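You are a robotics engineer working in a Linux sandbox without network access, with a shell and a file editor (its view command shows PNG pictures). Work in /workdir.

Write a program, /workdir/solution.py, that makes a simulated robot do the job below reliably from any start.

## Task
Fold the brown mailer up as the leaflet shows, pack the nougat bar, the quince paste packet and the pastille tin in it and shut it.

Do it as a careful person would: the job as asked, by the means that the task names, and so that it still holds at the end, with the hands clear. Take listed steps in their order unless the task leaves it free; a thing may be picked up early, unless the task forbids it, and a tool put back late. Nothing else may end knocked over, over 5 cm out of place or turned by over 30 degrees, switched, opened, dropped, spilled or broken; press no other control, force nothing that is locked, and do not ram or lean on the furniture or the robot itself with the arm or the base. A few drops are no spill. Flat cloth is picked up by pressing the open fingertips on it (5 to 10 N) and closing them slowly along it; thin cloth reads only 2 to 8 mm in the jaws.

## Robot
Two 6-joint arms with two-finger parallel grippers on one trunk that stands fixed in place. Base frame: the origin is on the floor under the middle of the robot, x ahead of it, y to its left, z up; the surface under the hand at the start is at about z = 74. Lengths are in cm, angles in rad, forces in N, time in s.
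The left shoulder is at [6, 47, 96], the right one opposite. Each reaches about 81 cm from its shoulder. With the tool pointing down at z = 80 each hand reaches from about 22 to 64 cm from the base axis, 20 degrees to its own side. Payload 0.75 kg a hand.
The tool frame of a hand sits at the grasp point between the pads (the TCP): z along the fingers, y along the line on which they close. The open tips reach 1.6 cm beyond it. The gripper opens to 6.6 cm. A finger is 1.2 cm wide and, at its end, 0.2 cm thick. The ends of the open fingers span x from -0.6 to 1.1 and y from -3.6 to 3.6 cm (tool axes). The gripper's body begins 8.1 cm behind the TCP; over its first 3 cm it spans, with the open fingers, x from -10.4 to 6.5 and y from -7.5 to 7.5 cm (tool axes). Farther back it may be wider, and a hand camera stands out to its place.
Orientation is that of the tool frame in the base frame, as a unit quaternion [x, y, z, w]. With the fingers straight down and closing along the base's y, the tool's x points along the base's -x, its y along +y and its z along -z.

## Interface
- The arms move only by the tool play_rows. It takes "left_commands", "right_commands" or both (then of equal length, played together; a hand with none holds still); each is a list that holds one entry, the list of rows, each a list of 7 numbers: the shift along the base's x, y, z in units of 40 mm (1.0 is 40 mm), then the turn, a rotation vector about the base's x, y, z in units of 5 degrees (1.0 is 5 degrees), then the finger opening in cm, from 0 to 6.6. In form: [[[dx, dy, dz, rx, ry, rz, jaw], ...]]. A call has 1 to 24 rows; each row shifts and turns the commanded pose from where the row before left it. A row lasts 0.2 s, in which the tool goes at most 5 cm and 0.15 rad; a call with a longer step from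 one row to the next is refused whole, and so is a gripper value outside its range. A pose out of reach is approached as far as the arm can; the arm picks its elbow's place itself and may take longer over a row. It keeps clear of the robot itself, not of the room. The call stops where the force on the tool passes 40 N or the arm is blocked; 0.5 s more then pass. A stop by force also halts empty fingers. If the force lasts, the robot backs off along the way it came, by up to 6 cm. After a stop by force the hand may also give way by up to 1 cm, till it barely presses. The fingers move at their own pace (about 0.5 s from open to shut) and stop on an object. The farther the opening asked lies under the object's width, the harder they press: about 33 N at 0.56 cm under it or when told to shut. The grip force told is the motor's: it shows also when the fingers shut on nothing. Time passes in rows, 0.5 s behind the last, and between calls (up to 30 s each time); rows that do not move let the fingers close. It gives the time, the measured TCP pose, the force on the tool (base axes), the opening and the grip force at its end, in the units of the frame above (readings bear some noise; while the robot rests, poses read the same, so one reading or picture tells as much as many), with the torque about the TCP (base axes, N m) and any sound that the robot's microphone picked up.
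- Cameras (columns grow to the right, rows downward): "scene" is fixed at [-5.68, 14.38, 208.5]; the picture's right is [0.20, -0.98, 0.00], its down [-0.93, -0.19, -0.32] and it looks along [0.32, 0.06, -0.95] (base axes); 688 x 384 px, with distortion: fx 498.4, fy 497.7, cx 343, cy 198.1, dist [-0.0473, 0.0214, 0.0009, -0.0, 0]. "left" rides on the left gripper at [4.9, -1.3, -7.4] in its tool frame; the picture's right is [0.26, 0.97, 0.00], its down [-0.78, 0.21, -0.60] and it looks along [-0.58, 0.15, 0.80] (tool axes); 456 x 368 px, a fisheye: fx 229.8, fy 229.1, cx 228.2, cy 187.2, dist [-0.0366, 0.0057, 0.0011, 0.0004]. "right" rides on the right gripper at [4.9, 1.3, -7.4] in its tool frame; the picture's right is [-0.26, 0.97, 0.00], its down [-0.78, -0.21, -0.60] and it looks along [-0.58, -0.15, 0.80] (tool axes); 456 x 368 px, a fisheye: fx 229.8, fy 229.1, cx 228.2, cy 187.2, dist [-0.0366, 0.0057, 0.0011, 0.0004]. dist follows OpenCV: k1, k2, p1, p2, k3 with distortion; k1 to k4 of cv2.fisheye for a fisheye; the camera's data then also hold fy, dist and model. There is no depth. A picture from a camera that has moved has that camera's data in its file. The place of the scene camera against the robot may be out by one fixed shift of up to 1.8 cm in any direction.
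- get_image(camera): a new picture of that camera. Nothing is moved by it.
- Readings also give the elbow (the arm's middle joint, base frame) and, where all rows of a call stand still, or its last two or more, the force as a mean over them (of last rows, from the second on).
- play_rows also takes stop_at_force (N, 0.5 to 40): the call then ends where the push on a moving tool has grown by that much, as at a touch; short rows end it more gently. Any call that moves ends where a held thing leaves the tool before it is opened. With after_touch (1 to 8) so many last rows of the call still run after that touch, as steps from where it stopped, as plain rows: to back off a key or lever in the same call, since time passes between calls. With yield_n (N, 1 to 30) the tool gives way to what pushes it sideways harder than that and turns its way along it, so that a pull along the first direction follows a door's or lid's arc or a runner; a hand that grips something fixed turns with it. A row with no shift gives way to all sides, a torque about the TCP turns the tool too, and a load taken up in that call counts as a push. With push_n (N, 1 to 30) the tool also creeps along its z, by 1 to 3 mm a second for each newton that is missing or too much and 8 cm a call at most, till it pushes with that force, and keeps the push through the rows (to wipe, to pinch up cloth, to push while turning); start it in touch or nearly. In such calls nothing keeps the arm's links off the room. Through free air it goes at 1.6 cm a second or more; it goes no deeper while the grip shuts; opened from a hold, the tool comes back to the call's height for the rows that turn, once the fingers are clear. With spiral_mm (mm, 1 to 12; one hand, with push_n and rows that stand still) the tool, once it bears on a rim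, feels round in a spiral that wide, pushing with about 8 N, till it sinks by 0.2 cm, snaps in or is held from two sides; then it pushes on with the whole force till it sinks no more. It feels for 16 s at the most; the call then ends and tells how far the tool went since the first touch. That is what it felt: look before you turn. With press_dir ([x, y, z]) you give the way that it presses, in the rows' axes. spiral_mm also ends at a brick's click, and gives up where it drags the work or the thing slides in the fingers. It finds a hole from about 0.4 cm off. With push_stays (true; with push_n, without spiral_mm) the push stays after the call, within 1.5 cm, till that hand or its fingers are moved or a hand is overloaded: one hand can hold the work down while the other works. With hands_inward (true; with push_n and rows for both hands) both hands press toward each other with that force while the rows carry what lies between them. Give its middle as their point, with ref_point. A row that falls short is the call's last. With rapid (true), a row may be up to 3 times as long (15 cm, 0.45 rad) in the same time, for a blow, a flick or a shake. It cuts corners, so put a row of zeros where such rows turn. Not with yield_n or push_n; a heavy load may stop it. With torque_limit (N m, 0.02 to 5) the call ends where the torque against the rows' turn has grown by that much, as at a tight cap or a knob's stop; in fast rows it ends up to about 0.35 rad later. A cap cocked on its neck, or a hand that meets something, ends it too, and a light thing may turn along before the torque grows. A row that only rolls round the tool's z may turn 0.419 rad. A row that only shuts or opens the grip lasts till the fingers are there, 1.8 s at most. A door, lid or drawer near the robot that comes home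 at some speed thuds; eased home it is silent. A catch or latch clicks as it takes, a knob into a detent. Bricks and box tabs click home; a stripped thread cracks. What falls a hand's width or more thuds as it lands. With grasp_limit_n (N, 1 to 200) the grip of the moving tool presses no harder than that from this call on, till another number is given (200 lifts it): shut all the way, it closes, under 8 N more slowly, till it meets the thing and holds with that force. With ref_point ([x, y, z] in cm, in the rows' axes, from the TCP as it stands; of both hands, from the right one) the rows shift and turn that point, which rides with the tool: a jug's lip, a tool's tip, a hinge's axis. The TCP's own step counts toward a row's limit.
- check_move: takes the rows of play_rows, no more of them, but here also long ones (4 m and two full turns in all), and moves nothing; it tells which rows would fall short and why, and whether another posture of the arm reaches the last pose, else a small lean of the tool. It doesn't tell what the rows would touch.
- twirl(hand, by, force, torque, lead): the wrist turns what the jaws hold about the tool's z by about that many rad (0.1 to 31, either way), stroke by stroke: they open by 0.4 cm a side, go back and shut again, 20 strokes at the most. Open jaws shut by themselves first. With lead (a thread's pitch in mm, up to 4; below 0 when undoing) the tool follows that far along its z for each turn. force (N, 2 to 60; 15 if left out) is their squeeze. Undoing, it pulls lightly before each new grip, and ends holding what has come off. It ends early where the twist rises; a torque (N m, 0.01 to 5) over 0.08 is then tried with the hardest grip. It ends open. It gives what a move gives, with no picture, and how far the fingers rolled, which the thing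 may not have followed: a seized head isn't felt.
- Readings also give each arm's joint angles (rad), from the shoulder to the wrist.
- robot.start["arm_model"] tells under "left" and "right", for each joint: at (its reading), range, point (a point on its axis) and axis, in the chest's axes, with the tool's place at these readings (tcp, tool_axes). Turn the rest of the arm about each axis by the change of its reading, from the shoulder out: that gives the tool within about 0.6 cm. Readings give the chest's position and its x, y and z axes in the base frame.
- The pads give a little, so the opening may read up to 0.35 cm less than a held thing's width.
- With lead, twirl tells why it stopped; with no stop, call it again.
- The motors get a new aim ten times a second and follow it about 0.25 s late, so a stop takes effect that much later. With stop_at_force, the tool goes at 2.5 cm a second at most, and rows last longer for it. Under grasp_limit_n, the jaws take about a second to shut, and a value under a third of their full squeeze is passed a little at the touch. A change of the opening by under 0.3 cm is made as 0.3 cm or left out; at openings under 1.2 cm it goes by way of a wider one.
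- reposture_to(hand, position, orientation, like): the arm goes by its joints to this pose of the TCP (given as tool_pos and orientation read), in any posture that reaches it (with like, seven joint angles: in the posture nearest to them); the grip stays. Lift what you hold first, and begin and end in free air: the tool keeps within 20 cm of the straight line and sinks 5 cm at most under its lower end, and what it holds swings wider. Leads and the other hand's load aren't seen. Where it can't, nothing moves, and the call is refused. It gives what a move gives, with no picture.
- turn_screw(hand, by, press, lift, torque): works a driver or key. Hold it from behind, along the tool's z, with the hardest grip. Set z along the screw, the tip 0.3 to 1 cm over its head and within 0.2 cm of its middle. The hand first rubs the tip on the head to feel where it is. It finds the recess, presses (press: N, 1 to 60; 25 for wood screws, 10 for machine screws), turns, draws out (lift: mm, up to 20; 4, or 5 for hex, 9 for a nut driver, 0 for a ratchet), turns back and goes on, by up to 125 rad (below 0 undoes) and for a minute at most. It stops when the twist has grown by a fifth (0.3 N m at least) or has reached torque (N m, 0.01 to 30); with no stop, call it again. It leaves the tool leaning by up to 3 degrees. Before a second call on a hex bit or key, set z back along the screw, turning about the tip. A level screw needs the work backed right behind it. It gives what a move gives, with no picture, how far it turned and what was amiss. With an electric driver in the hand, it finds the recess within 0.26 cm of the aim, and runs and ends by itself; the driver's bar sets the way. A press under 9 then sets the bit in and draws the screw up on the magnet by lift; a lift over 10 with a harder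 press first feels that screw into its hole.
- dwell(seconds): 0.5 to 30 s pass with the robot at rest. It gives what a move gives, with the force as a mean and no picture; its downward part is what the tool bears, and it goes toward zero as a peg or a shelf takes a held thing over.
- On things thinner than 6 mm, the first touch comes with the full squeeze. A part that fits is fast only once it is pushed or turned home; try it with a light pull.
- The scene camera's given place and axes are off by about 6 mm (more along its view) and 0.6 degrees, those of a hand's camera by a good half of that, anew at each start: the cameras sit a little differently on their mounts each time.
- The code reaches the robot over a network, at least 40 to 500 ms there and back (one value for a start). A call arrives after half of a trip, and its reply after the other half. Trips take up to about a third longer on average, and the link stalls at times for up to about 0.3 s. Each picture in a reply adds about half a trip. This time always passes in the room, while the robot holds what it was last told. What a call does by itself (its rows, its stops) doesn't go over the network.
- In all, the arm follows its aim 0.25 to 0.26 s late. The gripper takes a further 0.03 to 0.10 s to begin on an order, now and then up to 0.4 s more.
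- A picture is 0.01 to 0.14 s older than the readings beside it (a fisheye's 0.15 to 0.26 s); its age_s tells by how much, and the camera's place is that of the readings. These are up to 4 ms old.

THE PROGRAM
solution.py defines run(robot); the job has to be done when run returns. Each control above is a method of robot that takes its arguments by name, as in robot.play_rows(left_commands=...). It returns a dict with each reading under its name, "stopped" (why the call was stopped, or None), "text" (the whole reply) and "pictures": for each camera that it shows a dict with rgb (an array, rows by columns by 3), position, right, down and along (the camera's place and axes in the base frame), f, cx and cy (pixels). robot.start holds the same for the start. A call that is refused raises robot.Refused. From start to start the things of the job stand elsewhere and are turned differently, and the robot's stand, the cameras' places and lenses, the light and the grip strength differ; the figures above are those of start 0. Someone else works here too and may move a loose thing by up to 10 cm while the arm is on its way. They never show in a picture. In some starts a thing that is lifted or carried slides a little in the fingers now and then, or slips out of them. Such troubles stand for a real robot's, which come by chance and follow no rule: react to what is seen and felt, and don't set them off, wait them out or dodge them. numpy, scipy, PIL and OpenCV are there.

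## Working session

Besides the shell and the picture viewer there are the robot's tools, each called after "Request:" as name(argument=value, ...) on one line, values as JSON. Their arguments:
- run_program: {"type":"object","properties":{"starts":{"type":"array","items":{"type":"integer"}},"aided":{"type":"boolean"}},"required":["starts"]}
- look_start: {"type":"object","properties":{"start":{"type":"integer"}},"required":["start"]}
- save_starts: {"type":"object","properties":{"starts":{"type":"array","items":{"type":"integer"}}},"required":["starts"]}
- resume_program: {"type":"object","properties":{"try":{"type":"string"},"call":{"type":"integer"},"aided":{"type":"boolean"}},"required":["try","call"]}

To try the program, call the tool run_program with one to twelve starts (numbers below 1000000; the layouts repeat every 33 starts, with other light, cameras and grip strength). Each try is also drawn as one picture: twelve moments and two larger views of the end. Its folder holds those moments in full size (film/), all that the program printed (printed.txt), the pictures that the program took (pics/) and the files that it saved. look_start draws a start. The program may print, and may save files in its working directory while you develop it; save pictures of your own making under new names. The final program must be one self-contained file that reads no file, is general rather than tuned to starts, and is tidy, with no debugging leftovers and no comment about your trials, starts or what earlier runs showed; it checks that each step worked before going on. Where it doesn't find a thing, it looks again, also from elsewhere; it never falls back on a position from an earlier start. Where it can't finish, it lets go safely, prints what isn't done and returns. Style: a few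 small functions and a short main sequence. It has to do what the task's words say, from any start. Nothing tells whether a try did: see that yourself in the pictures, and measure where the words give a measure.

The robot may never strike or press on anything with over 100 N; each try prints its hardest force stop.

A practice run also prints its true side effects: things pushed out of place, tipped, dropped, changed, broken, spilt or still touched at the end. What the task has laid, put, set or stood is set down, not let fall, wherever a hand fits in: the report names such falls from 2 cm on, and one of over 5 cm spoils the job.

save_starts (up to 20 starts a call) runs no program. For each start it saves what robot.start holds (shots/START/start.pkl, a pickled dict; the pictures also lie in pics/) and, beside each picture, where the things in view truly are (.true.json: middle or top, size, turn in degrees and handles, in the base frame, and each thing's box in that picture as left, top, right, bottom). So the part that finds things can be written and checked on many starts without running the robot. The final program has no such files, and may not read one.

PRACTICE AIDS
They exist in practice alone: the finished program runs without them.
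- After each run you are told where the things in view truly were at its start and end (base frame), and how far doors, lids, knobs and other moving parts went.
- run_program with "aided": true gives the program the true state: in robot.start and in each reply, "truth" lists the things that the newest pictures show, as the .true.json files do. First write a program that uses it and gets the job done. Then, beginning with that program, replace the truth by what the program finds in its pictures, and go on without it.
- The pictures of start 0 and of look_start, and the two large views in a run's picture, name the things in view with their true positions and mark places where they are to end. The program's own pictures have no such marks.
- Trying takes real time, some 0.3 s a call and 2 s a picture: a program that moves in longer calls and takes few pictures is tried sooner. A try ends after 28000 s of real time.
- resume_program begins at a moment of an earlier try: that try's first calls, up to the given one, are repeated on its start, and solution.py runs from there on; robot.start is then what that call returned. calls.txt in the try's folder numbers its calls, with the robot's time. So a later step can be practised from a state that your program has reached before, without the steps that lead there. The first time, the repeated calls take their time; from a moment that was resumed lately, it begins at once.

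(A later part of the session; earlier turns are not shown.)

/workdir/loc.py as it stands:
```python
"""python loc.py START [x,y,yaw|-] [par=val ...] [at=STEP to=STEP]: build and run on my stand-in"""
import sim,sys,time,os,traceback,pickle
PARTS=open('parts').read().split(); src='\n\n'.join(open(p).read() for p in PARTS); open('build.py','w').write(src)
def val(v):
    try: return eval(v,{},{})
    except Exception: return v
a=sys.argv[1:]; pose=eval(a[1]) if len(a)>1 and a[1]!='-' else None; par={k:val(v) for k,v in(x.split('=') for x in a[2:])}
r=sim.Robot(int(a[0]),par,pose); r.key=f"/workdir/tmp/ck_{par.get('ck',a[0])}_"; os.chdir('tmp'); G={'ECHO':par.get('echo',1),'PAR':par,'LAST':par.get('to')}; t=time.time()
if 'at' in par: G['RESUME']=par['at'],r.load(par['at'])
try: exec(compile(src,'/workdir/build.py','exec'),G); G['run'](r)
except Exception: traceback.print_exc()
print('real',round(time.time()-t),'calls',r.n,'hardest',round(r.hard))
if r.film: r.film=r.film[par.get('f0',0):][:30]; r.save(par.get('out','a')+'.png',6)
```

```bash
cd /workdir && ls && wc -l *.py && nproc
```

```text
build.py
cam.py
comp.py
dev.py
exp.py
exp2.py
exp_.py
fake.py
fing.py
fing2.py
fing3.py
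fitfric.py
fitk.py
hands.py
jt.py
kin.py
l.sh
lg.sh
lib0.py
loc.py
log.txt
mk.py
mont.py
motion.py
parts
pics
pnp.py
prim.py
rq.py
runs
shots
sim.py
solution.py
start0
tmp
top.py
vision.py
vt.py
   699 build.py
    22 cam.py
    25 comp.py
    67 dev.py
    91 exp.py
    98 exp2.py
    98 exp_.py
    37 fake.py
    25 fing.py
    43 fing2.py
    11 fing3.py
    22 fitfric.py
    17 fitk.py
    96 hands.py
    15 jt.py
    25 kin.py
    80 lib0.py
    13 loc.py
     8 mk.py
    15 mont.py
   209 motion.py
    51 pnp.py
    36 prim.py
    10 rq.py
   189 sim.py
   728 solution.py
    12 top.py
   228 vision.py
    22 vt.py
  2992 total
2
```

```bash
cd /workdir && cat motion.py hands.py
```

```text
import numpy as np
import cv2
from scipy.optimize import least_squares
from scipy.spatial.transform import Rotation as Rot

X, Y, Z = np.eye(3)
HANDS = ('left', 'right')
JOINTS = [0, 1, 3, 4, 5, 6]                 # the readings list one joint that is fixed
TIP = np.array([0.4, 0.0, 1.55])            # middle of the fingers' ends, in tool axes
SLACK = np.array([0.003, 0.016, 0.008, 0.002, 0.005, 0.002])   # lag of each joint by friction, rad


class Failed(Exception):
    pass


def unit(v):
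    return np.asarray(v, float) / np.linalg.norm(v)


def turn(axis, deg):
    return cv2.Rodrigues(unit(axis) * np.radians(deg))[0]


def frame(z, y):
    z = unit(z)
    y = unit(y - z * np.dot(y, z))
    return np.column_stack([np.cross(y, z), y, z])


def rotvec(R):
    return Rot.from_matrix(R).as_rotvec()


class Arm:
    """Kinematics of one arm, and what it was last told."""

    def __init__(self, start, hand):
        model, chest = start['arm_model'][hand], np.array(start['chest position'])
        self.q0 = np.array(model['at'])[JOINTS]
        self.range = np.array(model['range'])[JOINTS]
        self.points = np.array(model['point'])[JOINTS] + chest
        self.axes = np.array([unit(model['axis'][j]) for j in JOINTS])
        self.cross = [np.cross(np.eye(3), a) for a in self.axes]
        self.R0 = Rot.from_matrix(np.array(model['tool_axes']).T).as_matrix()
        self.tip0 = np.array(model['tcp']) + chest + self.R0 @ TIP
        self.hand = hand
        self.zero = np.zeros(6)             # true joint angles less their readings
        self.sag = np.zeros(6)              # command less reading, apart from friction
        self.way = np.zeros(6)              # the way each joint last turned
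        self.crept = False                  # force control has shifted the command
        self.read(start)
        self.told = self.q.copy()
        self.aim = self.pose()
        self.jaw = min(6.6, self.opening)

    def read(self, reply):
        R = Rot.from_quat(reply[self.hand + '_orientation']).as_matrix()
        q = np.array(reply[self.hand + '_joint angles'])[JOINTS]
        self.q = self.ik(reply[self.hand + '_tool_pos'] + R @ TIP, R, q)[0] if abs(q[4]) > 0.3 else q
        self.opening = reply[self.hand + '_opening']
        self.force = np.array(reply[self.hand + '_force'])

    def fk(self, q):
        R, t, points, axes = np.eye(3), np.zeros(3), [], []
        for a, K, p, d in zip(self.axes, self.cross, self.points, q - self.q0):
            points.append(R @ p + t)
            axes.append(R @ a)
            step = np.eye(3) + np.sin(d) * K + (1 - np.cos(d)) * K @ K
            t, R = t + R @ (p - step @ p), R @ step
        tip, axes = R @ self.tip0 + t, np.array(axes)
        return tip, R @ self.R0, np.vstack([np.cross(axes, tip - np.array(points)).T, axes.T])

    def ik(self, tip, R, q):
        for _ in range(60):
            p, S, J = self.fk(q)
            miss = np.r_[tip - p, 20 * rotvec(R @ S.T)]
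            if np.abs(miss).max() < 2e-3:
                break
            J[3:] *= 20
            d = np.linalg.solve(J.T @ J + 0.05 * np.eye(6), J.T @ miss)
            q = q + d * min(1, 0.3 / np.abs(d).max())
        return q, np.abs(miss).max()

    def posture(self, tip, R):
        """Joint angles for a pose, with the wrist bent the usual way; None if it is out of reach."""
        for roll, spin in ((0, 0), (0, 2), (0, -2), (1.5, -1), (-1.5, 1)):
            q, miss = self.ik(tip, R, np.array([0.8 if self.hand == 'right' else -0.8, 0.5, 1.3, roll, 1.2, spin]))
            if q[4] < 0:
                q = q * [1, 1, 1, 1, -1, 1] + [0, 0, 0, np.pi, 0, np.pi]
            q = (q + np.pi) % (2 * np.pi) - np.pi
            if miss < 0.1 and self.allows(q, 0.03):
                return q
        return None

    def allows(self, q, margin=0):
        return np.all(q - self.zero > self.range[:, 0] + margin) and np.all(q - self.zero < self.range[:, 1] - margin)

    def pose(self):
        return self.fk(self.q + self.zero)[:2]

    def follow(self, shift):
        """Book a shift of the command that force control has made."""
        tip, R, _ = self.fk(self.told)
        self.told, self.aim = self.ik(tip + shift, R, self.told)[0], (self.aim[0] + shift, self.aim[1])

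    def commands(self, poses, lead=True):
        """Joint commands that lead the soft, rubbing joints through these true poses."""
        q, mark, out = self.q + self.zero, self.q + self.zero, []
        for tip, R, _ in poses:
            q, miss = self.ik(tip, R, q)
            if miss > 0.3 or not self.allows(q):
                raise Failed(f'the {self.hand} hand cannot reach {np.round(tip)} {miss:.1f} {q.round(2)}')
            moved = (np.abs(q - mark) > 0.003) & lead
            self.way = np.where(moved, np.sign(q - mark), self.way)
            mark = np.where(moved, q, mark)
            out.append((q - self.zero + self.sag + SLACK * self.way, self.way))
        return out


def spread(paths, step, angle):
    """Cut the hands' paths of (tip, R, jaw) into common steps."""
    n = max(map(len, paths.values()))
    paths = {h: p + [p[-1]] * (n - len(p)) for h, p in paths.items()}
    out = {h: [] for h in paths}
    for k in range(1, n):
        legs = {h: (p[k][0] - p[k - 1][0], rotvec(p[k][1] @ p[k - 1][1].T)) for h, p in paths.items()}
        m = int(max(max(np.linalg.norm(d) / step, np.linalg.norm(w) / angle) for d, w in legs.values()) + 0.999) or 1
        for h, (d, w) in legs.items():
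            tip, R, jaw = paths[h][k - 1]
            out[h] += [(tip + d * t, Rot.from_rotvec(w * t).as_matrix() @ R, jaw * (1 - t) + paths[h][k][2] * t)
                       for t in np.arange(1, m + 1) / m]
    return out


class Body:
    """Both arms, moved by the true poses of their fingertips."""

    def __init__(self, robot):
        self.robot = robot
        self.arm = {h: Arm(robot.start, h) for h in HANDS}
        self.heard = ''

    def note(self, reply):
        for arm in self.arm.values():
            arm.read(reply)
        self.heard += reply['text']

    def move(self, paths, step=2.5, angle=0.11, rest=0, free=False, lead=True, **force):
        """Take each hand through its waypoints (tip, R, jaw); None or a missing item stays as it was."""
        full = {}
        for h, path in paths.items():
            full[h] = [(*self.arm[h].aim, self.arm[h].jaw)]
            for point in path:
                point = tuple(point) + (None,) * (3 - len(point))
                full[h].append(tuple(a if b is None else b for a, b in zip(full[h][-1], point)))
        poses = {h: p + p[-1:] * rest for h, p in spread(full, step, angle).items()}
        plan = {h: self.arm[h].commands(p, lead) for h, p in poses.items()}
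        before = {h: self.arm[h].q for h in paths}
        rows = {h: self.rows(self.arm[h], plan[h], poses[h]) for h in paths}
        for k in range(0, len(next(iter(rows.values()))), 24):
            reply = self.robot.play_rows(**{h + '_commands': [r[k:k + 24]] for h, r in rows.items()}, **force)
            self.note(reply)
            if reply['stopped'] or 'out of reach' in reply['text']:
                for h in paths:
                    arm = self.arm[h]
                    arm.told, arm.aim, arm.way = arm.q.copy(), arm.pose(), np.zeros(6)
                    arm.crept = False
                print('STOP', reply['stopped'] or [v for k, v in reply.items() if 'reach' in k])
                return False
        for h in paths:
            arm = self.arm[h]
            arm.told, arm.aim, arm.jaw = plan[h][-1][0], poses[h][-1][:2], poses[h][-1][2]
            off = arm.pose()[0] - arm.aim[0]
            if 'push_n' in force:
                arm.follow(unit(force['press_dir']) * (off @ unit(force['press_dir'])))
                arm.crept = True
            elif free and arm.crept:
                arm.follow(off)
                arm.crept = False
            elif free:
                lag = arm.told - arm.q
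                sliding = (arm.q - before[h]) * arm.way > 0.002
                arm.sag = np.where(sliding, lag - SLACK * arm.way, np.clip(arm.sag, lag - SLACK, lag + SLACK))
        return True

    def swing(self, hand, tip, R):
        """Waypoints to a pose by way of the joints, so that the wrist turns the way it can."""
        arm = self.arm[hand]
        q0, q1 = arm.q + arm.zero, arm.posture(tip, R)
        if q1 is None:
            raise Failed(f'the {hand} hand cannot reach {np.round(tip)}')
        path = []
        for t in np.linspace(0, 1, int(np.abs(q1 - q0).max() / 0.1) + 2)[1:]:
            p, S, _ = arm.fk(q0 + t * (q1 - q0))
            path.append((np.r_[p[:2], max(p[2], arm.aim[0][2] * (1 - t) + tip[2] * t)], S))
        return path

    @staticmethod
    def rows(arm, plan, poses):
        rows, (p0, R0, _) = [], arm.fk(arm.told)
        for (q, _), (_, _, jaw) in zip(plan, poses):
            p, R, _ = arm.fk(q)
            shift, spin = (p - R @ TIP) - (p0 - R0 @ TIP), rotvec(R @ R0.T)
            cut = min(1, 4.9 / (np.linalg.norm(shift) + 1e-9), 0.148 / (np.linalg.norm(spin) + 1e-9))
            rows.append([float(v) for v in (*shift * cut / 4, *np.degrees(spin) * cut / 5, np.clip(jaw, 0, 6.6))])
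            R1 = Rot.from_rotvec(spin * cut).as_matrix() @ R0
            p0, R0 = p0 - R0 @ TIP + shift * cut + R1 @ TIP, R1
        return rows
SIDE = {'left': -1, 'right': 1}
OTHER = {'left': 'right', 'right': 'left'}


def tool(lean, tilt, eye=-Y):
    """Tool axes: the fingers lean `tilt` degrees off the vertical toward `lean`, the camera is on the side `eye`."""
    z = unit([*lean, 0]) * np.sin(np.radians(tilt)) - Z * np.cos(np.radians(tilt))
    return frame(z, np.cross(z, eye))


def polar(r, deg):
    return r * np.array([np.cos(np.radians(deg)), np.sin(np.radians(deg))])


def finger(point, R, jaw, side):
    """The waypoint that puts the tip of the finger toward `side` on a point."""
    return np.asarray(point, float) - R[:, 1] * np.sign(R[:, 1] @ side) * jaw / 2, R, jaw


class Hands(Body):
    """Moves in the mailer's frame. Points are given for the right hand, and mirrored for the left."""

    def __init__(self, robot):
        super().__init__(robot)
        self.x = unknown()
        for hand, arm in self.arm.items():
            self.x[hand + ' mount'] = camera_mount([View(hand, robot.start['pictures'][hand], arm)])

    def axes(self, hand):
        return turn(Z, self.x['pose'][3]) * [SIDE[hand], 1, 1]

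    def at(self, hand):
        return (self.arm[hand].pose()[0] - self.x['pose'][:3]) @ self.axes(hand)

    def aim(self, hand):
        return (self.arm[hand].aim[0] - self.x['pose'][:3]) @ self.axes(hand)

    def placed(self, hand, path):
        B, out = self.axes(hand), []
        for p, R, jaw in (tuple(w) + (None,) * (3 - len(w)) for w in path):
            out.append((None if p is None else self.x['pose'][:3] + B @ p,
                        None if R is None else B @ R * [1, SIDE[hand], 1], jaw))
        return out

    def go(self, hand, *path, **how):
        if 'press_dir' in how:
            how['press_dir'] = [float(v) for v in self.axes(hand) @ how['press_dir']]
        return self.move({hand: self.placed(hand, path)}, **how)

    def fly(self, hand, first, *path):
        """A quick move through free air."""
        tip, R, jaw = self.placed(hand, [first])[0]
        way = [(*w, jaw) for w in self.swing(hand, tip, R)] + self.placed(hand, path)
        return self.move({hand: way}, step=4, angle=0.14, free=True)

    def view(self, camera):
        return View(camera, self.picture(camera), self.arm.get(camera))

    def picture(self, camera):
        return self.robot.get_image(camera=camera)['pictures'][camera]

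    def look(self, *hands, creases={}):
        """Find the mailer again: roughly from above, then closely with these hands' cameras."""
        views = [self.view(c) for c in ('scene', *hands)]
        self.x, _ = fit(views[:1], self.x, {'pose': [2, 2, 0.001, 6]}, (12, 7, 4, 2.5))
        self.x, support = fit(views, self.x, {'pose': [0.5, 0.5, 0.001, 1.5], **creases}, (8, 4, 2.5))
        return support

    def calibrate(self):
        """Find the joints' offsets from pictures of the flat blank."""
        views = []
        for point, R in (((13, -3, 12), tool((-1, 0), 5)), ((17, 6, 7), tool((-1, 0), 40)),
                         ((14, 0, 10), tool((-1, 0.5), 15, (1, 0, 0)))):
            self.move({h: [(*w, 6.6) for w in self.swing(h, *self.placed(h, [(point, R)])[0][:2])] for h in HANDS},
                      step=4, angle=0.14, rest=1, free=True)
            views += [self.view(h) for h in HANDS]
        for hand in HANDS:
            self.x[hand + ' mount'] = camera_mount([v for v in views if v.name == hand])
        self.x, support = fit(views, self.x, {'pose': [1, 1, 0.001, 2], 'left joints': 0.03, 'right joints': 0.03},
                              (30, 20, 12, 6, 3, 2.5))
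        for hand, arm in self.arm.items():
            arm.zero = self.x[hand + ' joints']
            arm.aim = arm.pose()
        self.x, _ = fit([self.view('scene')], self.x, {'scene': [1.3, 1.3, 1.3, 0.01, 0.01, 0.01]}, (16, 10, 6, 3, 2.5))
        return support

    def hold(self, hand, u, v, R, jaw=0, force=13):
        """Press the card on the table with the fingertips, and keep it so."""
        self.fly(hand, ((u, v, 10), R, jaw))
        self.go(hand, ((u, v, 0.7),), free=True, rest=1)
        self.go(hand, (None,), rest=6, push_n=force, press_dir=-Z, push_stays=True)

    def up(self, hand, by=(0, 0, 9)):
        start = self.aim(hand)
        self.go(hand, (start + 3 * unit(by),), step=0.7, free=True)
        self.go(hand, (np.r_[start[:2], self.aim(hand)[2] - 3 * unit(by)[2]] + by,), free=True)
```

```bash
cd /workdir && cat exp.py dev.py mk.py l.sh
```

```text
FLAT={**dict.fromkeys(CREASES,0.0),'pose':np.zeros(4)}
def ramp(a,*knots): return [np.interp(a,[k[0] for k in knots],[k[i] for k in knots]) for i in range(1,len(knots[0]))]
def riding(panel,point,R,jaw,angles):
    S,t=fold({**FLAT,**angles})[panel]; return S@point+t,S@R,jaw
def opt(b,name,*choices):
    if LOCAL and name in PAR: return choices[PAR[name]]
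    return choices[b.seed%len(choices)]
class Job(devify(Hands)):
    bias=np.zeros(4)
    def see(s,*cams):
        if not LOCAL: s.picture('scene')
        s.cheat(); n=s.look(*cams); d=s.x['pose']-s.pose()-s.bias; print('  look',n,d[[0,1,3]])
        if np.abs(d[:2]).max()>.6 or abs(d[3])>2.5: s.x['pose']=s.pose()+s.bias; print('  LOST')
    def peek(s):
        if not LOCAL: s.view('scene')
    def both(s,make,**how): return s.move({h:s.placed(h,make(h)) for h in HANDS},**how)
    def wait(s,t):
        while t>0: s.note(s.robot.dwell(seconds=min(t,30))); t-=30
    def drag(s,goal):
        R=tool((-1,0.35),18); s.move({h:[(*w,0) for w in s.swing(h,*s.placed(h,[((14,0,7),R)])[0][:2])] for h in HANDS},step=4,angle=.14,free=True)
        s.both(lambda h:[((14,0,0.5),)],free=True,rest=1); s.both(lambda h:[(None,)],rest=6,push_n=4,press_dir=[0,0,-1]); s.show('press','left',False)
        start=s.x['pose']; path={h:[] for h in HANDS}
        for t in np.linspace(0,1,6)[1:]:
            s.x['pose']=start+t*(goal-start)
            for h in HANDS: path[h]+=s.placed(h,[((14,0,0.35),R)])
        s.move(path,step=1.2,rest=1,push_n=3,press_dir=[0,0,-1]); s.show('dragged','left',False)
        s.both(lambda h:[((14,0,4),)],step=1,free=True); s.both(lambda h:[((15,0,10),None,6.6)],free=True); s.see(*HANDS)
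    def scoop(s,h,edge,out,eye,L,name,variants,to=36):
        arm=s.arm[h]
        for n,(tilt,N,mode) in enumerate(variants):
            R=tool(-out[:2],tilt,eye); W=lambda r,z,jaw=6.6:finger(np.r_[edge,z]+r*out,R,jaw,out)
            if n==0: s.fly(h,W(1,6),W(.6,1.5)); s.see(h)
            s.go(h,W(.55,1.2),W(.55,.3),step=.8,free=True); s.go(h,(None,),rest=3,push_n=2,press_dir=-Z); s.show(f'down',h,False)
            if LOCAL and 'trace' in PAR: s.robot.trace=lambda r:print('   T',s.arm[h].fk(r.d.qpos[r.qi[h]])[0].round(2),r.touch(h+' finger'))
            p=s.aim(h); s.go(h,(p-.15*Z,),(None,None,4.4),rest=2); up=lambda z,lag=1.2:(p+z*Z-out*(L-np.sqrt(L*L-max(0,z-lag)**2)),)
            how=dict(push_n=N,press_dir=-out) if mode=='f' else {}
            s.go(h,(None,None,4.4 if how else 0),rest=3,**how,**({} if how else dict(grasp_limit_n=N))); s.show(f'in {arm.opening}',h,False); z0=s.at(h)[2]; H=polar(L,to)[1]+1.2
            if mode=='d':
                row=[]
                for z in np.arange(.8,3.1,.3):
                    s.go(h,up(z)); A=s.truth[f'brown mailer {name} wall']['now']; dz=s.at(h)[2]-z0; row.append(f"{A:.1f}/{dz-polar(L,A)[1]:.2f}/{arm.opening:.1f}/{(s.at(h)-s.aim(h))@out:.1f}")
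                    if arm.opening<.2: break
                print('  steps',tilt,N,*row)
            else: s.go(h,*[up(z) for z in np.r_[np.linspace(.1,1.5,8),np.linspace(1.75,H,14)]],**how); s.peek(); s.show(f'lift {tilt,N,mode} {arm.opening}',h)
            z=max(3,s.at(h)[2]); s.go(h,(s.aim(h)+.5*out+.5*Z,None,6.6),W(1.3,z),W(1.3,1.8),step=1.2,free=True,grasp_limit_n=200); s.see(h); s.show('off',h,False); A=s.ang()
            if mode!='d' and A[name]+(A[h+' top']+2*A[h+' outer'] if 'inner' in name else 0)>4: return
        raise Failed('scoop')
    def pinch(s,h,panel,point,R,rise):
        p,S,_=riding(panel,np.array(point),R,0,{panel:rise}); edge=PANELS[panel][1][:,0].max(); z=S[:,2]
        W=lambda u,h:finger((u,p[1]+(u-p[0])*z[1]/z[0],h),S,6.6,X)
        s.fly(h,W(edge+1.5,4)); s.go(h,W(edge+1,.5),step=1,free=True,rest=1); s.go(h,W(p[0]+.4,.5),step=.8); s.show('under',h)
        s.go(h,(p,S,0),step=.7,rest=2); s.show('pinch',h)
def variants(b,*V):
    i=PAR.get('var',0) if LOCAL else b.seed; return [V[(i+j)%len(V)] for j in range(len(V))]
def place(b):
    print('calib',b.calibrate(),b.x['pose']-b.pose(),np.degrees(b.x['left joints']),np.degrees(b.x['right joints'])); b.bias=b.x['pose']-b.pose()
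    b.seed=int(abs(b.bias[3])*1e4); b.scoops=0; shift(b,39,2,-88)
def shift(b,x,y=0,yaw=-91.):
    goal=np.array([x,y,74,yaw])
    for _ in range(3):
        d=np.abs(b.x['pose']-goal)
        if d[0]<.8 and d[1]<1.5 and d[3]<3: break
        b.drag(goal)
def front(b):
    h='right'; U=5; b.hold('left',0,2.3,tool((-1,0),36,-Y),0,18); b.show('hold','left',False)
    if not LOCAL and b.seed%8<2: b.scoop(h,(U,-12.1),-Y,-X,6.45,'front',[(8,N,'d') for N in(10,3,6,15)])
    b.scoop(h,(U,-12.1),-Y,-X,6.45,'front',variants(b,(8,9,'j'),(8,13,'j'),(8,9,'f'),(12,10,'j'),(8,13,'f')))
    def W(a):
        r,low,tilt,pitch,jaw=ramp(a,(10,6.2,1,8,0,6.6),(20,6.2,1.5,8,0,6.6),(45,6.45,1.2,14,0,6.6),(70,5.6,.3,20,5,5),(110,5,0,20,15,3),(150,5,0,15,20,3)); p=polar(r,a)+polar(.135,a-90)-[0,low]
        return finger((U+.5,-5.65-p[0],p[1]+.135),turn(Y,pitch)@tool((0,1),tilt,-X),jaw,-Y)
    a0=10; F=lambda z:finger((U,-12.8,z),tool((0,1),8,-X),6.6,-Y); b.go(h,F(.4),free=True); b.go(h,(None,),rest=2,push_n=1,press_dir=-Z); b.go(h,(None,None,4.6),(b.aim(h)+(0,1.1,.2),None,6.6),step=.4); b.show('under',h)
    for a1 in(95,141,'dwell',70):
        if a1=='dwell': t=opt(b,'dw',45,10,30,20); b.wait(t); b.peek(); b.show(f'dwelt {t}',h,False); continue
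        b.go(h,*[W(a) for a in np.linspace(a0,a1,9)],step=1.2,rest=1); b.peek(); b.show(f'front {a1}',h); a0=a1
    b.up(h); b.up('left'); b.see(*HANDS); b.show('out',h)
def wing(b):
    shift(b,35,3,-97); b.hold('left',2,14.5,tool((-1,.6),34),0,12); b.show('hold','left',False)
    b.scoop('right',(13.9,18.6),X,-Y,5.65,'right wing',variants(b,(12,4,'j'),(12,6,'j'),(12,8,'j'),(20,6,'j'))); b.up('left',(0,-6,10))
def back(b):
    h='right'; b.hold('left',0,-2,tool((-1,.6),28,Y),0,16); b.show('hold','left',False); b.see(h)
    R=turn(Z,10)@tool((-1,0),90); point=np.array([10.2,16.3,.135]); b.pinch(h,'right wing',point,R,40)
    def W(a,top=72): return riding('right wing',point,R,0,{'back':a,'lid':min(0,top-a),'right wing':ramp(a,(0,40),(50,25))[0]})
    a0=0
    for a1 in(72,110,146):
        b.go(h,*[W(a) for a in np.linspace(a0,a1,6)[1:]],step=1.2,rest=1); b.peek(); b.show(f'back {a1}',h); a0=a1
    t=opt(b,'dw',20,60,10,40); b.wait(t); b.peek(); b.show(f'dwelt {t}',h,False)
    b.go(h,W(125,65),W(105,58),W(88,52),step=1.2); p,S,_=W(88,52); b.go(h,(None,None,4),rest=1); b.go(h,(p-7*S[:,2],),free=True); b.up('left'); b.see(*HANDS); b.show('out',h)
STEPS=[('place',place),('front',front),('wing',wing),('back',back)]
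class Start(Job):
    def __init__(s,robot): super().__init__(robot); s.x['pose']=s.pose()
def run(robot): play(Start,robot,STEPS)
import builtins, pickle, copy, base64, zlib
np.set_printoptions(suppress=True,precision=2,linewidth=200)
LOCAL='PAR' in globals()
LOG=open('log.txt','w')
def print(*a):
    builtins.print(*a,file=LOG,flush=True)
    if globals().get('ECHO'): builtins.print(*a)
SHORT={'front':'F','back':'B','lid':'lid','tuck':'tuck'}
for s_,S_ in (('left','L'),('right','R')):
    for a_,b_ in (('outer','o'),('top','t'),('inner','i'),('front ear','fe'),('back ear','be'),('wing','w')): SHORT[s_+' '+a_]=S_+b_
def crease_name(n): return n[13:].replace('wall top','top').replace(' wall','').replace(' flap','').replace('lid wing','wing')
def devify(Base):
  class Dev(Base):
    def __init__(s,robot):
        s.truth={}; s.fresh=set(); s.t=0; s.calls=0; s.shots=[]; s.marks={}; s.stops=0; s.take(robot.start); s.model={k:robot.start.get(k) for k in robot.start if k not in('pictures','truth')}; super().__init__(robot)
    def take(s,rep):
        s.fresh=set()
        for t in rep.get('truth',[]) or []: s.truth[t['name']]=t; s.fresh.add(t['name'])
    def note(s,rep):
        super().note(rep); s.last={k:np.array(v) for k,v in rep.items() if k.endswith('torque')}; s.take(rep); s.t=rep['time_s']; s.calls+=1
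        x=[l for l in rep['text'].split('\n') if l and not l.startswith(('left_','right_','chest','time_s','left joints','right joints','stopped','stops so far','left hand out','right hand out','scene','picture'))]
        if x: print('TEXT',x)
    def move(s,*a,**k):
        ok=super().move(*a,**k); s.stops+=(not ok)
        if s.stops>globals().get('STOPS',3): raise Failed('too many stops')
        return ok
    def ang(s): return {crease_name(n):t['now'] for n,t in s.truth.items() if 'now' in t}
    def pose(s): m=s.truth['brown mailer']; return np.array([*m['centre'][:2],74,m['yaw']])
    def cheat(s): s.x.update(s.ang())
    def picture(s,c):
        rep=s.robot.get_image(camera=c); s.calls+=1; s.take(rep)
        return rep['pictures'][c]
    def view(s,c):
        v=super().view(c)
        if not LOCAL:
            s.shots.append(dict(cam=c,pic={**v.data,'rgb':cv2.imencode('.png',np.asarray(v.data['rgb']))[1]},q=getattr(v,'q',None),opening=getattr(v,'opening',None),x=dict(s.x),ang=s.ang(),fresh={crease_name(n) for n in s.fresh},truth=dict(s.truth),t=s.t,tag=getattr(s,'tag','')))
        return v
    def mark(s,name):
        d={k:v for k,v in s.__dict__.items() if k not in('robot','arm','shots','marks')}; d['heard']=''
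        s.marks[name]=copy.deepcopy(dict(job=d,arm={h:a.__dict__ for h,a in s.arm.items()})); print('==',name,'call',s.calls,'t',s.t)
        if LOCAL: s.robot.store(name,s.marks[name])
    @classmethod
    def restore(cls,robot,mark):
        s=cls.__new__(cls); s.__dict__.update(mark['job']); s.robot=robot; s.shots=[]; s.marks={}; s.arm={}; s.stops=0
        for h,d in mark['arm'].items(): s.arm[h]=Arm.__new__(Arm); s.arm[h].__dict__.update(d)
        return s
    def dump(s): pickle.dump(dict(model=s.model,shots=s.shots),open('views.pkl','wb')); pickle.dump(s.marks,open('marks.pkl','wb'))
    def state(s):
        m=s.truth.get('brown mailer')
        if not m: return ''
        d=(s.x['pose']-s.pose()-s.bias)[[0,1,3]]
        return f"box{d.round(1)}{'t%.0f'%m['tilt'] if m['tilt']>.5 else ''} "+' '.join(f"{SHORT[crease_name(n)]}={t['now']:.0f}{'' if n in s.fresh else '?'}" for n,t in s.truth.items() if 'now' in t and abs(t['now'])>1.5)
    def show(s,tag,h,snap=True,**kw):
        a=s.arm[h]; s.tag=tag
        print(tag,h[0],s.at(h).round(1),'e',(s.at(h)-s.aim(h)).round(1),'F',(a.force@s.axes(h)).round(),s.state())
        if snap and LOCAL: s.robot.snap(tag,**kw)
  return Dev
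def play(Job,robot,STEPS):
    R=globals().get('RESUME'); names=[n for n,_ in STEPS]; last=globals().get('LAST') or names[-1]
    b=Job.restore(robot,R[1]) if R else Job(robot)
    try:
        for name,step in STEPS[names.index(R[0]) if R else 0:names.index(last)+1]: b.mark(name); step(b)
        b.mark((names+['end'])[names.index(last)+1])
    except Failed as e: print('FAILED',e)
    except Exception:
        import traceback; print(traceback.format_exc())
    finally: print('time',b.t); b.dump()
"""python mk.py [RUN STEP] [to=STEP] [NAME=val]: write solution.py (dev build), to be resumed from that run's mark"""
import sys,pickle,base64,zlib
a=[x for x in sys.argv[1:] if '=' not in x]; kw=dict(x.split('=') for x in sys.argv[1:] if '=' in x)
src='\n\n'.join(open(p).read() for p in open('parts').read().split())+f"\nLAST={kw.pop('to',None)!r}\n"+''.join(f'{k}={v}\n' for k,v in kw.items())
if a:
    m=pickle.load(open(f'runs/{a[0]}/marks.pkl','rb'))[a[1]]; print('resume at call',m['job']['calls'],'t',m['job']['t'])
    src+=f"RESUME={a[1]!r},pickle.loads(zlib.decompress(base64.b64decode({base64.b64encode(zlib.compress(pickle.dumps(m)))!r})))\n"
open('solution.py','w').write(src)
#!/bin/bash
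python loc.py "$@" | cut -c1-150 | grep -v "^press\|^drag\|look\|jaw\|^down\|^in " | sed 's/ F \[[^]]*\]//' | awk '/!!/{k=$4" "$5" "$6" "$7" "$8; if(s[k]++)next}1' | head -${N:-45}
```

```bash
cd /workdir && cat vision.py
```

```text
TABLE = 74.0
CARD = 0.27


def panels():
    """The blank's panels as (parent, outline), in cm with u to the right and v toward the lid.

    Outlines run anticlockwise and begin with their crease."""
    found = {
        'base': (None, [(-9.33, -5.65), (9.33, -5.65), (9.33, 5.65), (-9.33, 5.65)]),
        'front': ('base', [(9, -5.65), (-9, -5.65), (-9, -12.1), (9, -12.1)]),
        'back': ('base', [(-9, 5.65), (9, 5.65), (9, 12.14), (-9, 12.14)]),
        'lid': ('back', [(-8.25, 12.14), (8.25, 12.14), (8.25, 23.1), (-8.25, 23.1)]),
        'tuck': ('lid', [(-7.85, 23.1), (7.85, 23.1), (7.75, 27.6), (7.1, 28.7), (5.9, 29.15), (-5.9, 29.15),
                         (-7.1, 28.7), (-7.75, 27.6)])}
    ear = [(9, 12.0), (9, 6.0), (14.35, 6.05), (14.35, 10.35), (12.2, 11.7)]
    half = {
        'outer': ('base', [(9.33, 5.8), (9.33, -5.8), (15.84, -5.8), (15.84, 5.8)]),
        'top': ('outer', [(15.84, 5.45), (15.84, -5.45), (16.5, -5.45), (16.5, 5.45)]),
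        'inner': ('top', [(16.5, 5.4), (16.5, -5.4), (22.92, -5.1), (22.92, 5.1)]),
        'front ear': ('front', [(u, -v) for u, v in ear[1::-1] + ear[:1:-1]]),
        'back ear': ('back', ear),
        'wing': ('lid', [(8.25, 22.65), (8.25, 12.55), (9.5, 12.7), (10.6, 13.3), (11.9, 14.3), (13, 15.7),
                         (13.9, 17.1), (13.9, 20.6)])}
    for name, (parent, outline) in half.items():
        mirrored = [(-u, v) for u, v in outline[1::-1] + outline[:1:-1]]
        for side, points in (('right ', outline), ('left ', mirrored)):
            found[side + name] = (side + parent if parent in half else parent, points)
    return {name: (parent, np.array(points, float)) for name, (parent, points) in found.items()}


PANELS = panels()
CREASES = list(PANELS)[1:]


def rim(outline, gap=0.5):
    """Points along an outline, with the outward normal at each."""
    points, normals = [], []
    for a, b in zip(outline, np.roll(outline, -1, 0)):
        n = max(1, int(np.linalg.norm(b - a) / gap))
        t = unit(b - a)
        points += [(*(a + (b - a) * (k + 0.5) / n), 0) for k in range(n)]
        normals += [(t[1], -t[0], 0)] * n
    return np.array(points), np.array(normals)


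RIMS = {name: rim(outline) for name, (_, outline) in PANELS.items()}


def fold(x):
    """Where each panel lies, as (R, t) for points of the flat blank, given the pose and the creases in x."""
    u, v, z, yaw = x['pose']
    place = {'base': (turn(Z, yaw), np.array([u, v, z]))}
    for name in CREASES:
        parent, outline = PANELS[name]
        R, t = place[parent]
        hinge, bend = np.array([*outline[0], CARD / 2]), turn([*(outline[1] - outline[0]), 0], x[name])
        place[name] = R @ bend, t + R @ (hinge - bend @ hinge)
    return place


def cast(place, eye, points):
    """The first panel on the way from the eye to each point: how far (1 is at the point), and its normal."""
    near, normal = np.full(len(points), np.inf), np.zeros((len(points), 3))
    for name, (R, t) in place.items():
        outline = PANELS[name][1]
        origin, rays = (eye - t) @ R, (points - eye) @ R
        far = (CARD / 2 - origin[2]) / (rays[:, 2] + 1e-12)
        hits = origin[:2] + rays[:, :2] * far[:, None]
        edges = np.roll(outline, -1, 0) - outline
        inward = np.c_[-edges[:, 1], edges[:, 0]] / np.linalg.norm(edges, axis=1)[:, None]
        first = np.all(hits @ inward.T > (outline * inward).sum(1) - 0.12, axis=1) & (far > 0) & (far < near)
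        near[first], normal[first] = far[first], R[:, 2]
    return near, normal


class View:
    """One picture, with the readings that place its camera."""

    def __init__(self, name, picture, arm=None):
        self.name, self.data, self.arm = name, picture, arm
        self.at = np.array(picture['position'], float)
        self.axes = np.array([picture[k] for k in ('right', 'down', 'along')], float).T
        self.rgb = cv2.GaussianBlur(np.asarray(picture['rgb'], np.float32), (0, 0), 0.7)
        self.light = self.rgb.mean(-1)
        self.warm = (self.rgb[..., 0] - self.rgb[..., 2]) / (self.rgb.sum(-1) + 15)
        if arm:
            self.q, self.opening = arm.q, arm.opening
            tip, R, _ = arm.fk(arm.q)
            self.at, self.axes = (self.at - tip) @ R, R.T @ self.axes

    def camera(self, x):
        """The camera's place and axes in the base frame."""
        if not self.arm:
            return self.at + x['scene'][:3], Rot.from_rotvec(x['scene'][3:]).as_matrix() @ self.axes
        tip, R, _ = self.arm.fk(self.q + x[self.name + ' joints'])
        return tip + R @ (self.at + x[self.name + ' mount']), R @ self.axes

    def project(self, camera, points):
        a, b, depth = np.moveaxis((points - camera[0]) @ camera[1], -1, 0)
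        k = self.data['dist']
        if self.data['model'] == 'fisheye':
            r = np.hypot(a, b) + 1e-9
            t = np.arctan2(r, depth)
            scale = t * np.polyval([k[3], k[2], k[1], k[0], 1], t * t) / r
            a, b = a * scale, b * scale
        else:
            a, b = a / depth, b / depth
            r2 = a * a + b * b
            scale = np.polyval([k[4], k[1], k[0], 1], r2)
            a, b = (a * scale + 2 * k[2] * a * b + k[3] * (r2 + 2 * a * a),
                    b * scale + 2 * k[3] * a * b + k[2] * (r2 + 2 * b * b))
        return np.stack([a * self.data['f'] + self.data['cx'], b * self.data['fy'] + self.data['cy']], -1)

    def across(self, camera, points, along, outward):
        """The pixels of points on an edge, and the edge's outward normal in the picture."""
        pixels = self.project(camera, points)
        t = self.project(camera, points + 0.05 * along) - pixels
        normal = t[:, ::-1] * [1, -1] / (np.linalg.norm(t, axis=1)[:, None] + 1e-9)
        out = ((self.project(camera, points + 0.05 * outward) - pixels) * normal).sum(1)
        return pixels, normal * np.where(out < 0, -1, 1)[:, None]

    def profiles(self, image, pixels, normal, reach):
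        """The image just inside and just outside of each place up to `reach` pixels across an edge."""
        steps = np.arange(-reach - 1.5, reach + 1.6, 0.5)
        grid = (pixels[:, None] + normal[:, None] * steps[:, None]).astype(np.float32)
        values = cv2.remap(image, grid[..., 0], grid[..., 1], cv2.INTER_LINEAR)
        return steps[3:-3], values[:, :-6], values[:, 6:]


def finger_edges(opening):
    """Points on the outline of the two fingers' ends from TIP, the way along it and the way out of it."""
    found = []
    for s in (-1, 1):
        near, far = (np.array([x, s * (opening / 2 - 0.07), 1.35]) - TIP for x in (0.98, -0.04))
        for p, along, out, span in ((far, near - far, (0, -s, 1), np.linspace(0.2, 0.8, 7)),
                                    (near, (0.18, s * 0.5, -1), (1, s, 0), np.linspace(0.3, 3, 9)),
                                    (far, (-0.35, s * 0.09, -1), (-1, -s, 0), np.linspace(0.3, 3, 9))):
            found += [(p + np.array(along) * t, along, out) for t in span]
    return np.array(found, float).transpose(1, 0, 2)


def camera_mount(views):
    """How far a hand's camera sits off its stated place, from where the open fingers show."""
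    shift = np.zeros(3)
    for reach in (24, 16, 10, 5, 3):
        found = []
        for view in views:
            points, along, out = finger_edges(view.opening)
            pixels, normal = view.across((view.at + shift, view.axes), points, along, out)
            steps, inside, outside = view.profiles(view.light, pixels, normal, reach)
            step = (outside - inside) / (outside + inside + 60)
            good = step.max(1) > 0.05
            found.append((view, points[good], (pixels + normal * steps[step.argmax(1), None])[good], normal[good]))

        def misses(s):
            return np.concatenate([((v.project((v.at + s, v.axes), p) - seen) * n).sum(1) for v, p, seen, n in found] + [s])
        shift = least_squares(misses, shift, loss='cauchy', f_scale=max(0.6, reach / 5)).x
    return shift


def card_edges(view, x, reach, names=PANELS):
    """Match the panels' edges that should show with steps of colour or shade in the picture.

    Gives for each edge point its panel, its place on the blank, the matched pixel, the normal there and a weight."""
    place, camera = fold(x), view.camera(x)
    which = np.concatenate([[list(PANELS).index(n)] * len(RIMS[n][0]) for n in names])
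    flat, out = (np.vstack([RIMS[n][k] for n in names]) for k in (0, 1))
    R, t = (np.array([place[n][k] for n in PANELS])[which] for k in (0, 1))
    out, face = np.einsum('nij,nj->ni', R, out), R[:, :, 2]
    sight = np.einsum('nij,nj->ni', R, flat) + t - camera[0]
    flat[:, 2] = CARD * (((sight * out).sum(1) > 0) == ((sight * face).sum(1) < 0))
    points = np.einsum('nij,nj->ni', R, flat) + t
    along, distance = np.cross(face, out), np.linalg.norm(sight, axis=1)
    aside = np.cross(sight, along)
    aside *= (np.sign((aside * out).sum(1)) / np.linalg.norm(aside, axis=1))[:, None]
    pixels, normal = view.across(camera, points, along, aside)
    behind, other = cast(place, camera[0], points + aside * 0.4)
    hidden = (1 - cast(place, camera[0], points + aside * 0.2)[0]) * distance > 0.8
    free, stepped = np.isinf(behind), np.abs((other * face).sum(1)) < 0.87
    steps, inside, outside = view.profiles(view.warm, pixels, normal, reach)
    _, lit, beyond = view.profiles(view.light, pixels, normal, reach)
    card = (inside > 0.07) & (inside < 0.33) & (lit > 25)
    colour = (inside - outside) / 0.05 * (outside < 0.11) * (beyond > 0.62 * lit)
    shade = np.abs(lit - beyond) / (lit + beyond + 10) / 0.04 * (outside > 0.07) * (outside < 0.33)
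    score = np.where(free[:, None], colour, shade) * card
    best = (np.minimum(score, 4 + 0.1 * score) * (1 - 0.3 * (steps / reach) ** 2)).argmax(1)
    shown = ~hidden & (free | stepped) & (view.profiles(view.light, pixels, normal, 0)[1][:, 0] > 12)
    weight = (score[np.arange(len(best)), best] > 1) * np.where(free, 1, 0.4)
    return [a[shown] for a in (which, flat, pixels + normal * steps[best, None], normal, weight)]


def fit(views, x, spread, reaches=(14, 8, 4, 2.5)):
    """Adjust the entries of x that `spread` names, with their uncertainties, till the model lies on the pictures.

    Gives the new x and the number of edge points that agree with it."""
    sizes = np.cumsum([np.size(x[k]) for k in spread])[:-1]
    scale = np.concatenate([np.broadcast_to(s, np.size(x[k])) for k, s in spread.items()])

    def state(d):
        return {**x, **{k: x[k] + part.reshape(np.shape(x[k])) for k, part in zip(spread, np.split(d * scale, sizes))}}

    def misses(d):
        y = state(d)
        place = fold(y)
        R, t = (np.array([place[n][k] for n in PANELS]) for k in (0, 1))
        return np.concatenate([((view.project(view.camera(y), np.einsum('nij,nj->ni', R[which], flat) + t[which])
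                                 - seen) * normal).sum(1) for view, (which, flat, seen, normal, _) in found])

    d = np.zeros(len(scale))
    for reach in reaches:
        found = [(view, card_edges(view, state(d), reach)) for view in views]
        weight = np.concatenate([edges[4] for _, edges in found])
        miss = misses(d)
        J = np.array([(misses(d + step) - miss) / 0.01 for step in np.eye(len(d)) * 0.01]).T
        start, width = d, reach
        for _ in range(12):
            width = max(0.8, reach / 6, width * 0.7)
            trust = 0.15 * weight / (1 + ((miss + J @ (d - start)) / width) ** 2) ** 2 / width
            d = np.linalg.solve(J.T * trust @ J + np.eye(len(d)), J.T * trust @ (J @ start - miss))
    return state(d), int(((np.abs(misses(d)) < 1.5) & (weight > 0)).sum())


def unknown():
    x = {name: 0.0 for name in CREASES}
    for hand in HANDS:
        x.update({hand + ' joints': np.zeros(6), hand + ' mount': np.zeros(3)})
    return {**x, 'scene': np.zeros(6), 'pose': np.array([0, 0, TABLE, 0.0])}
```

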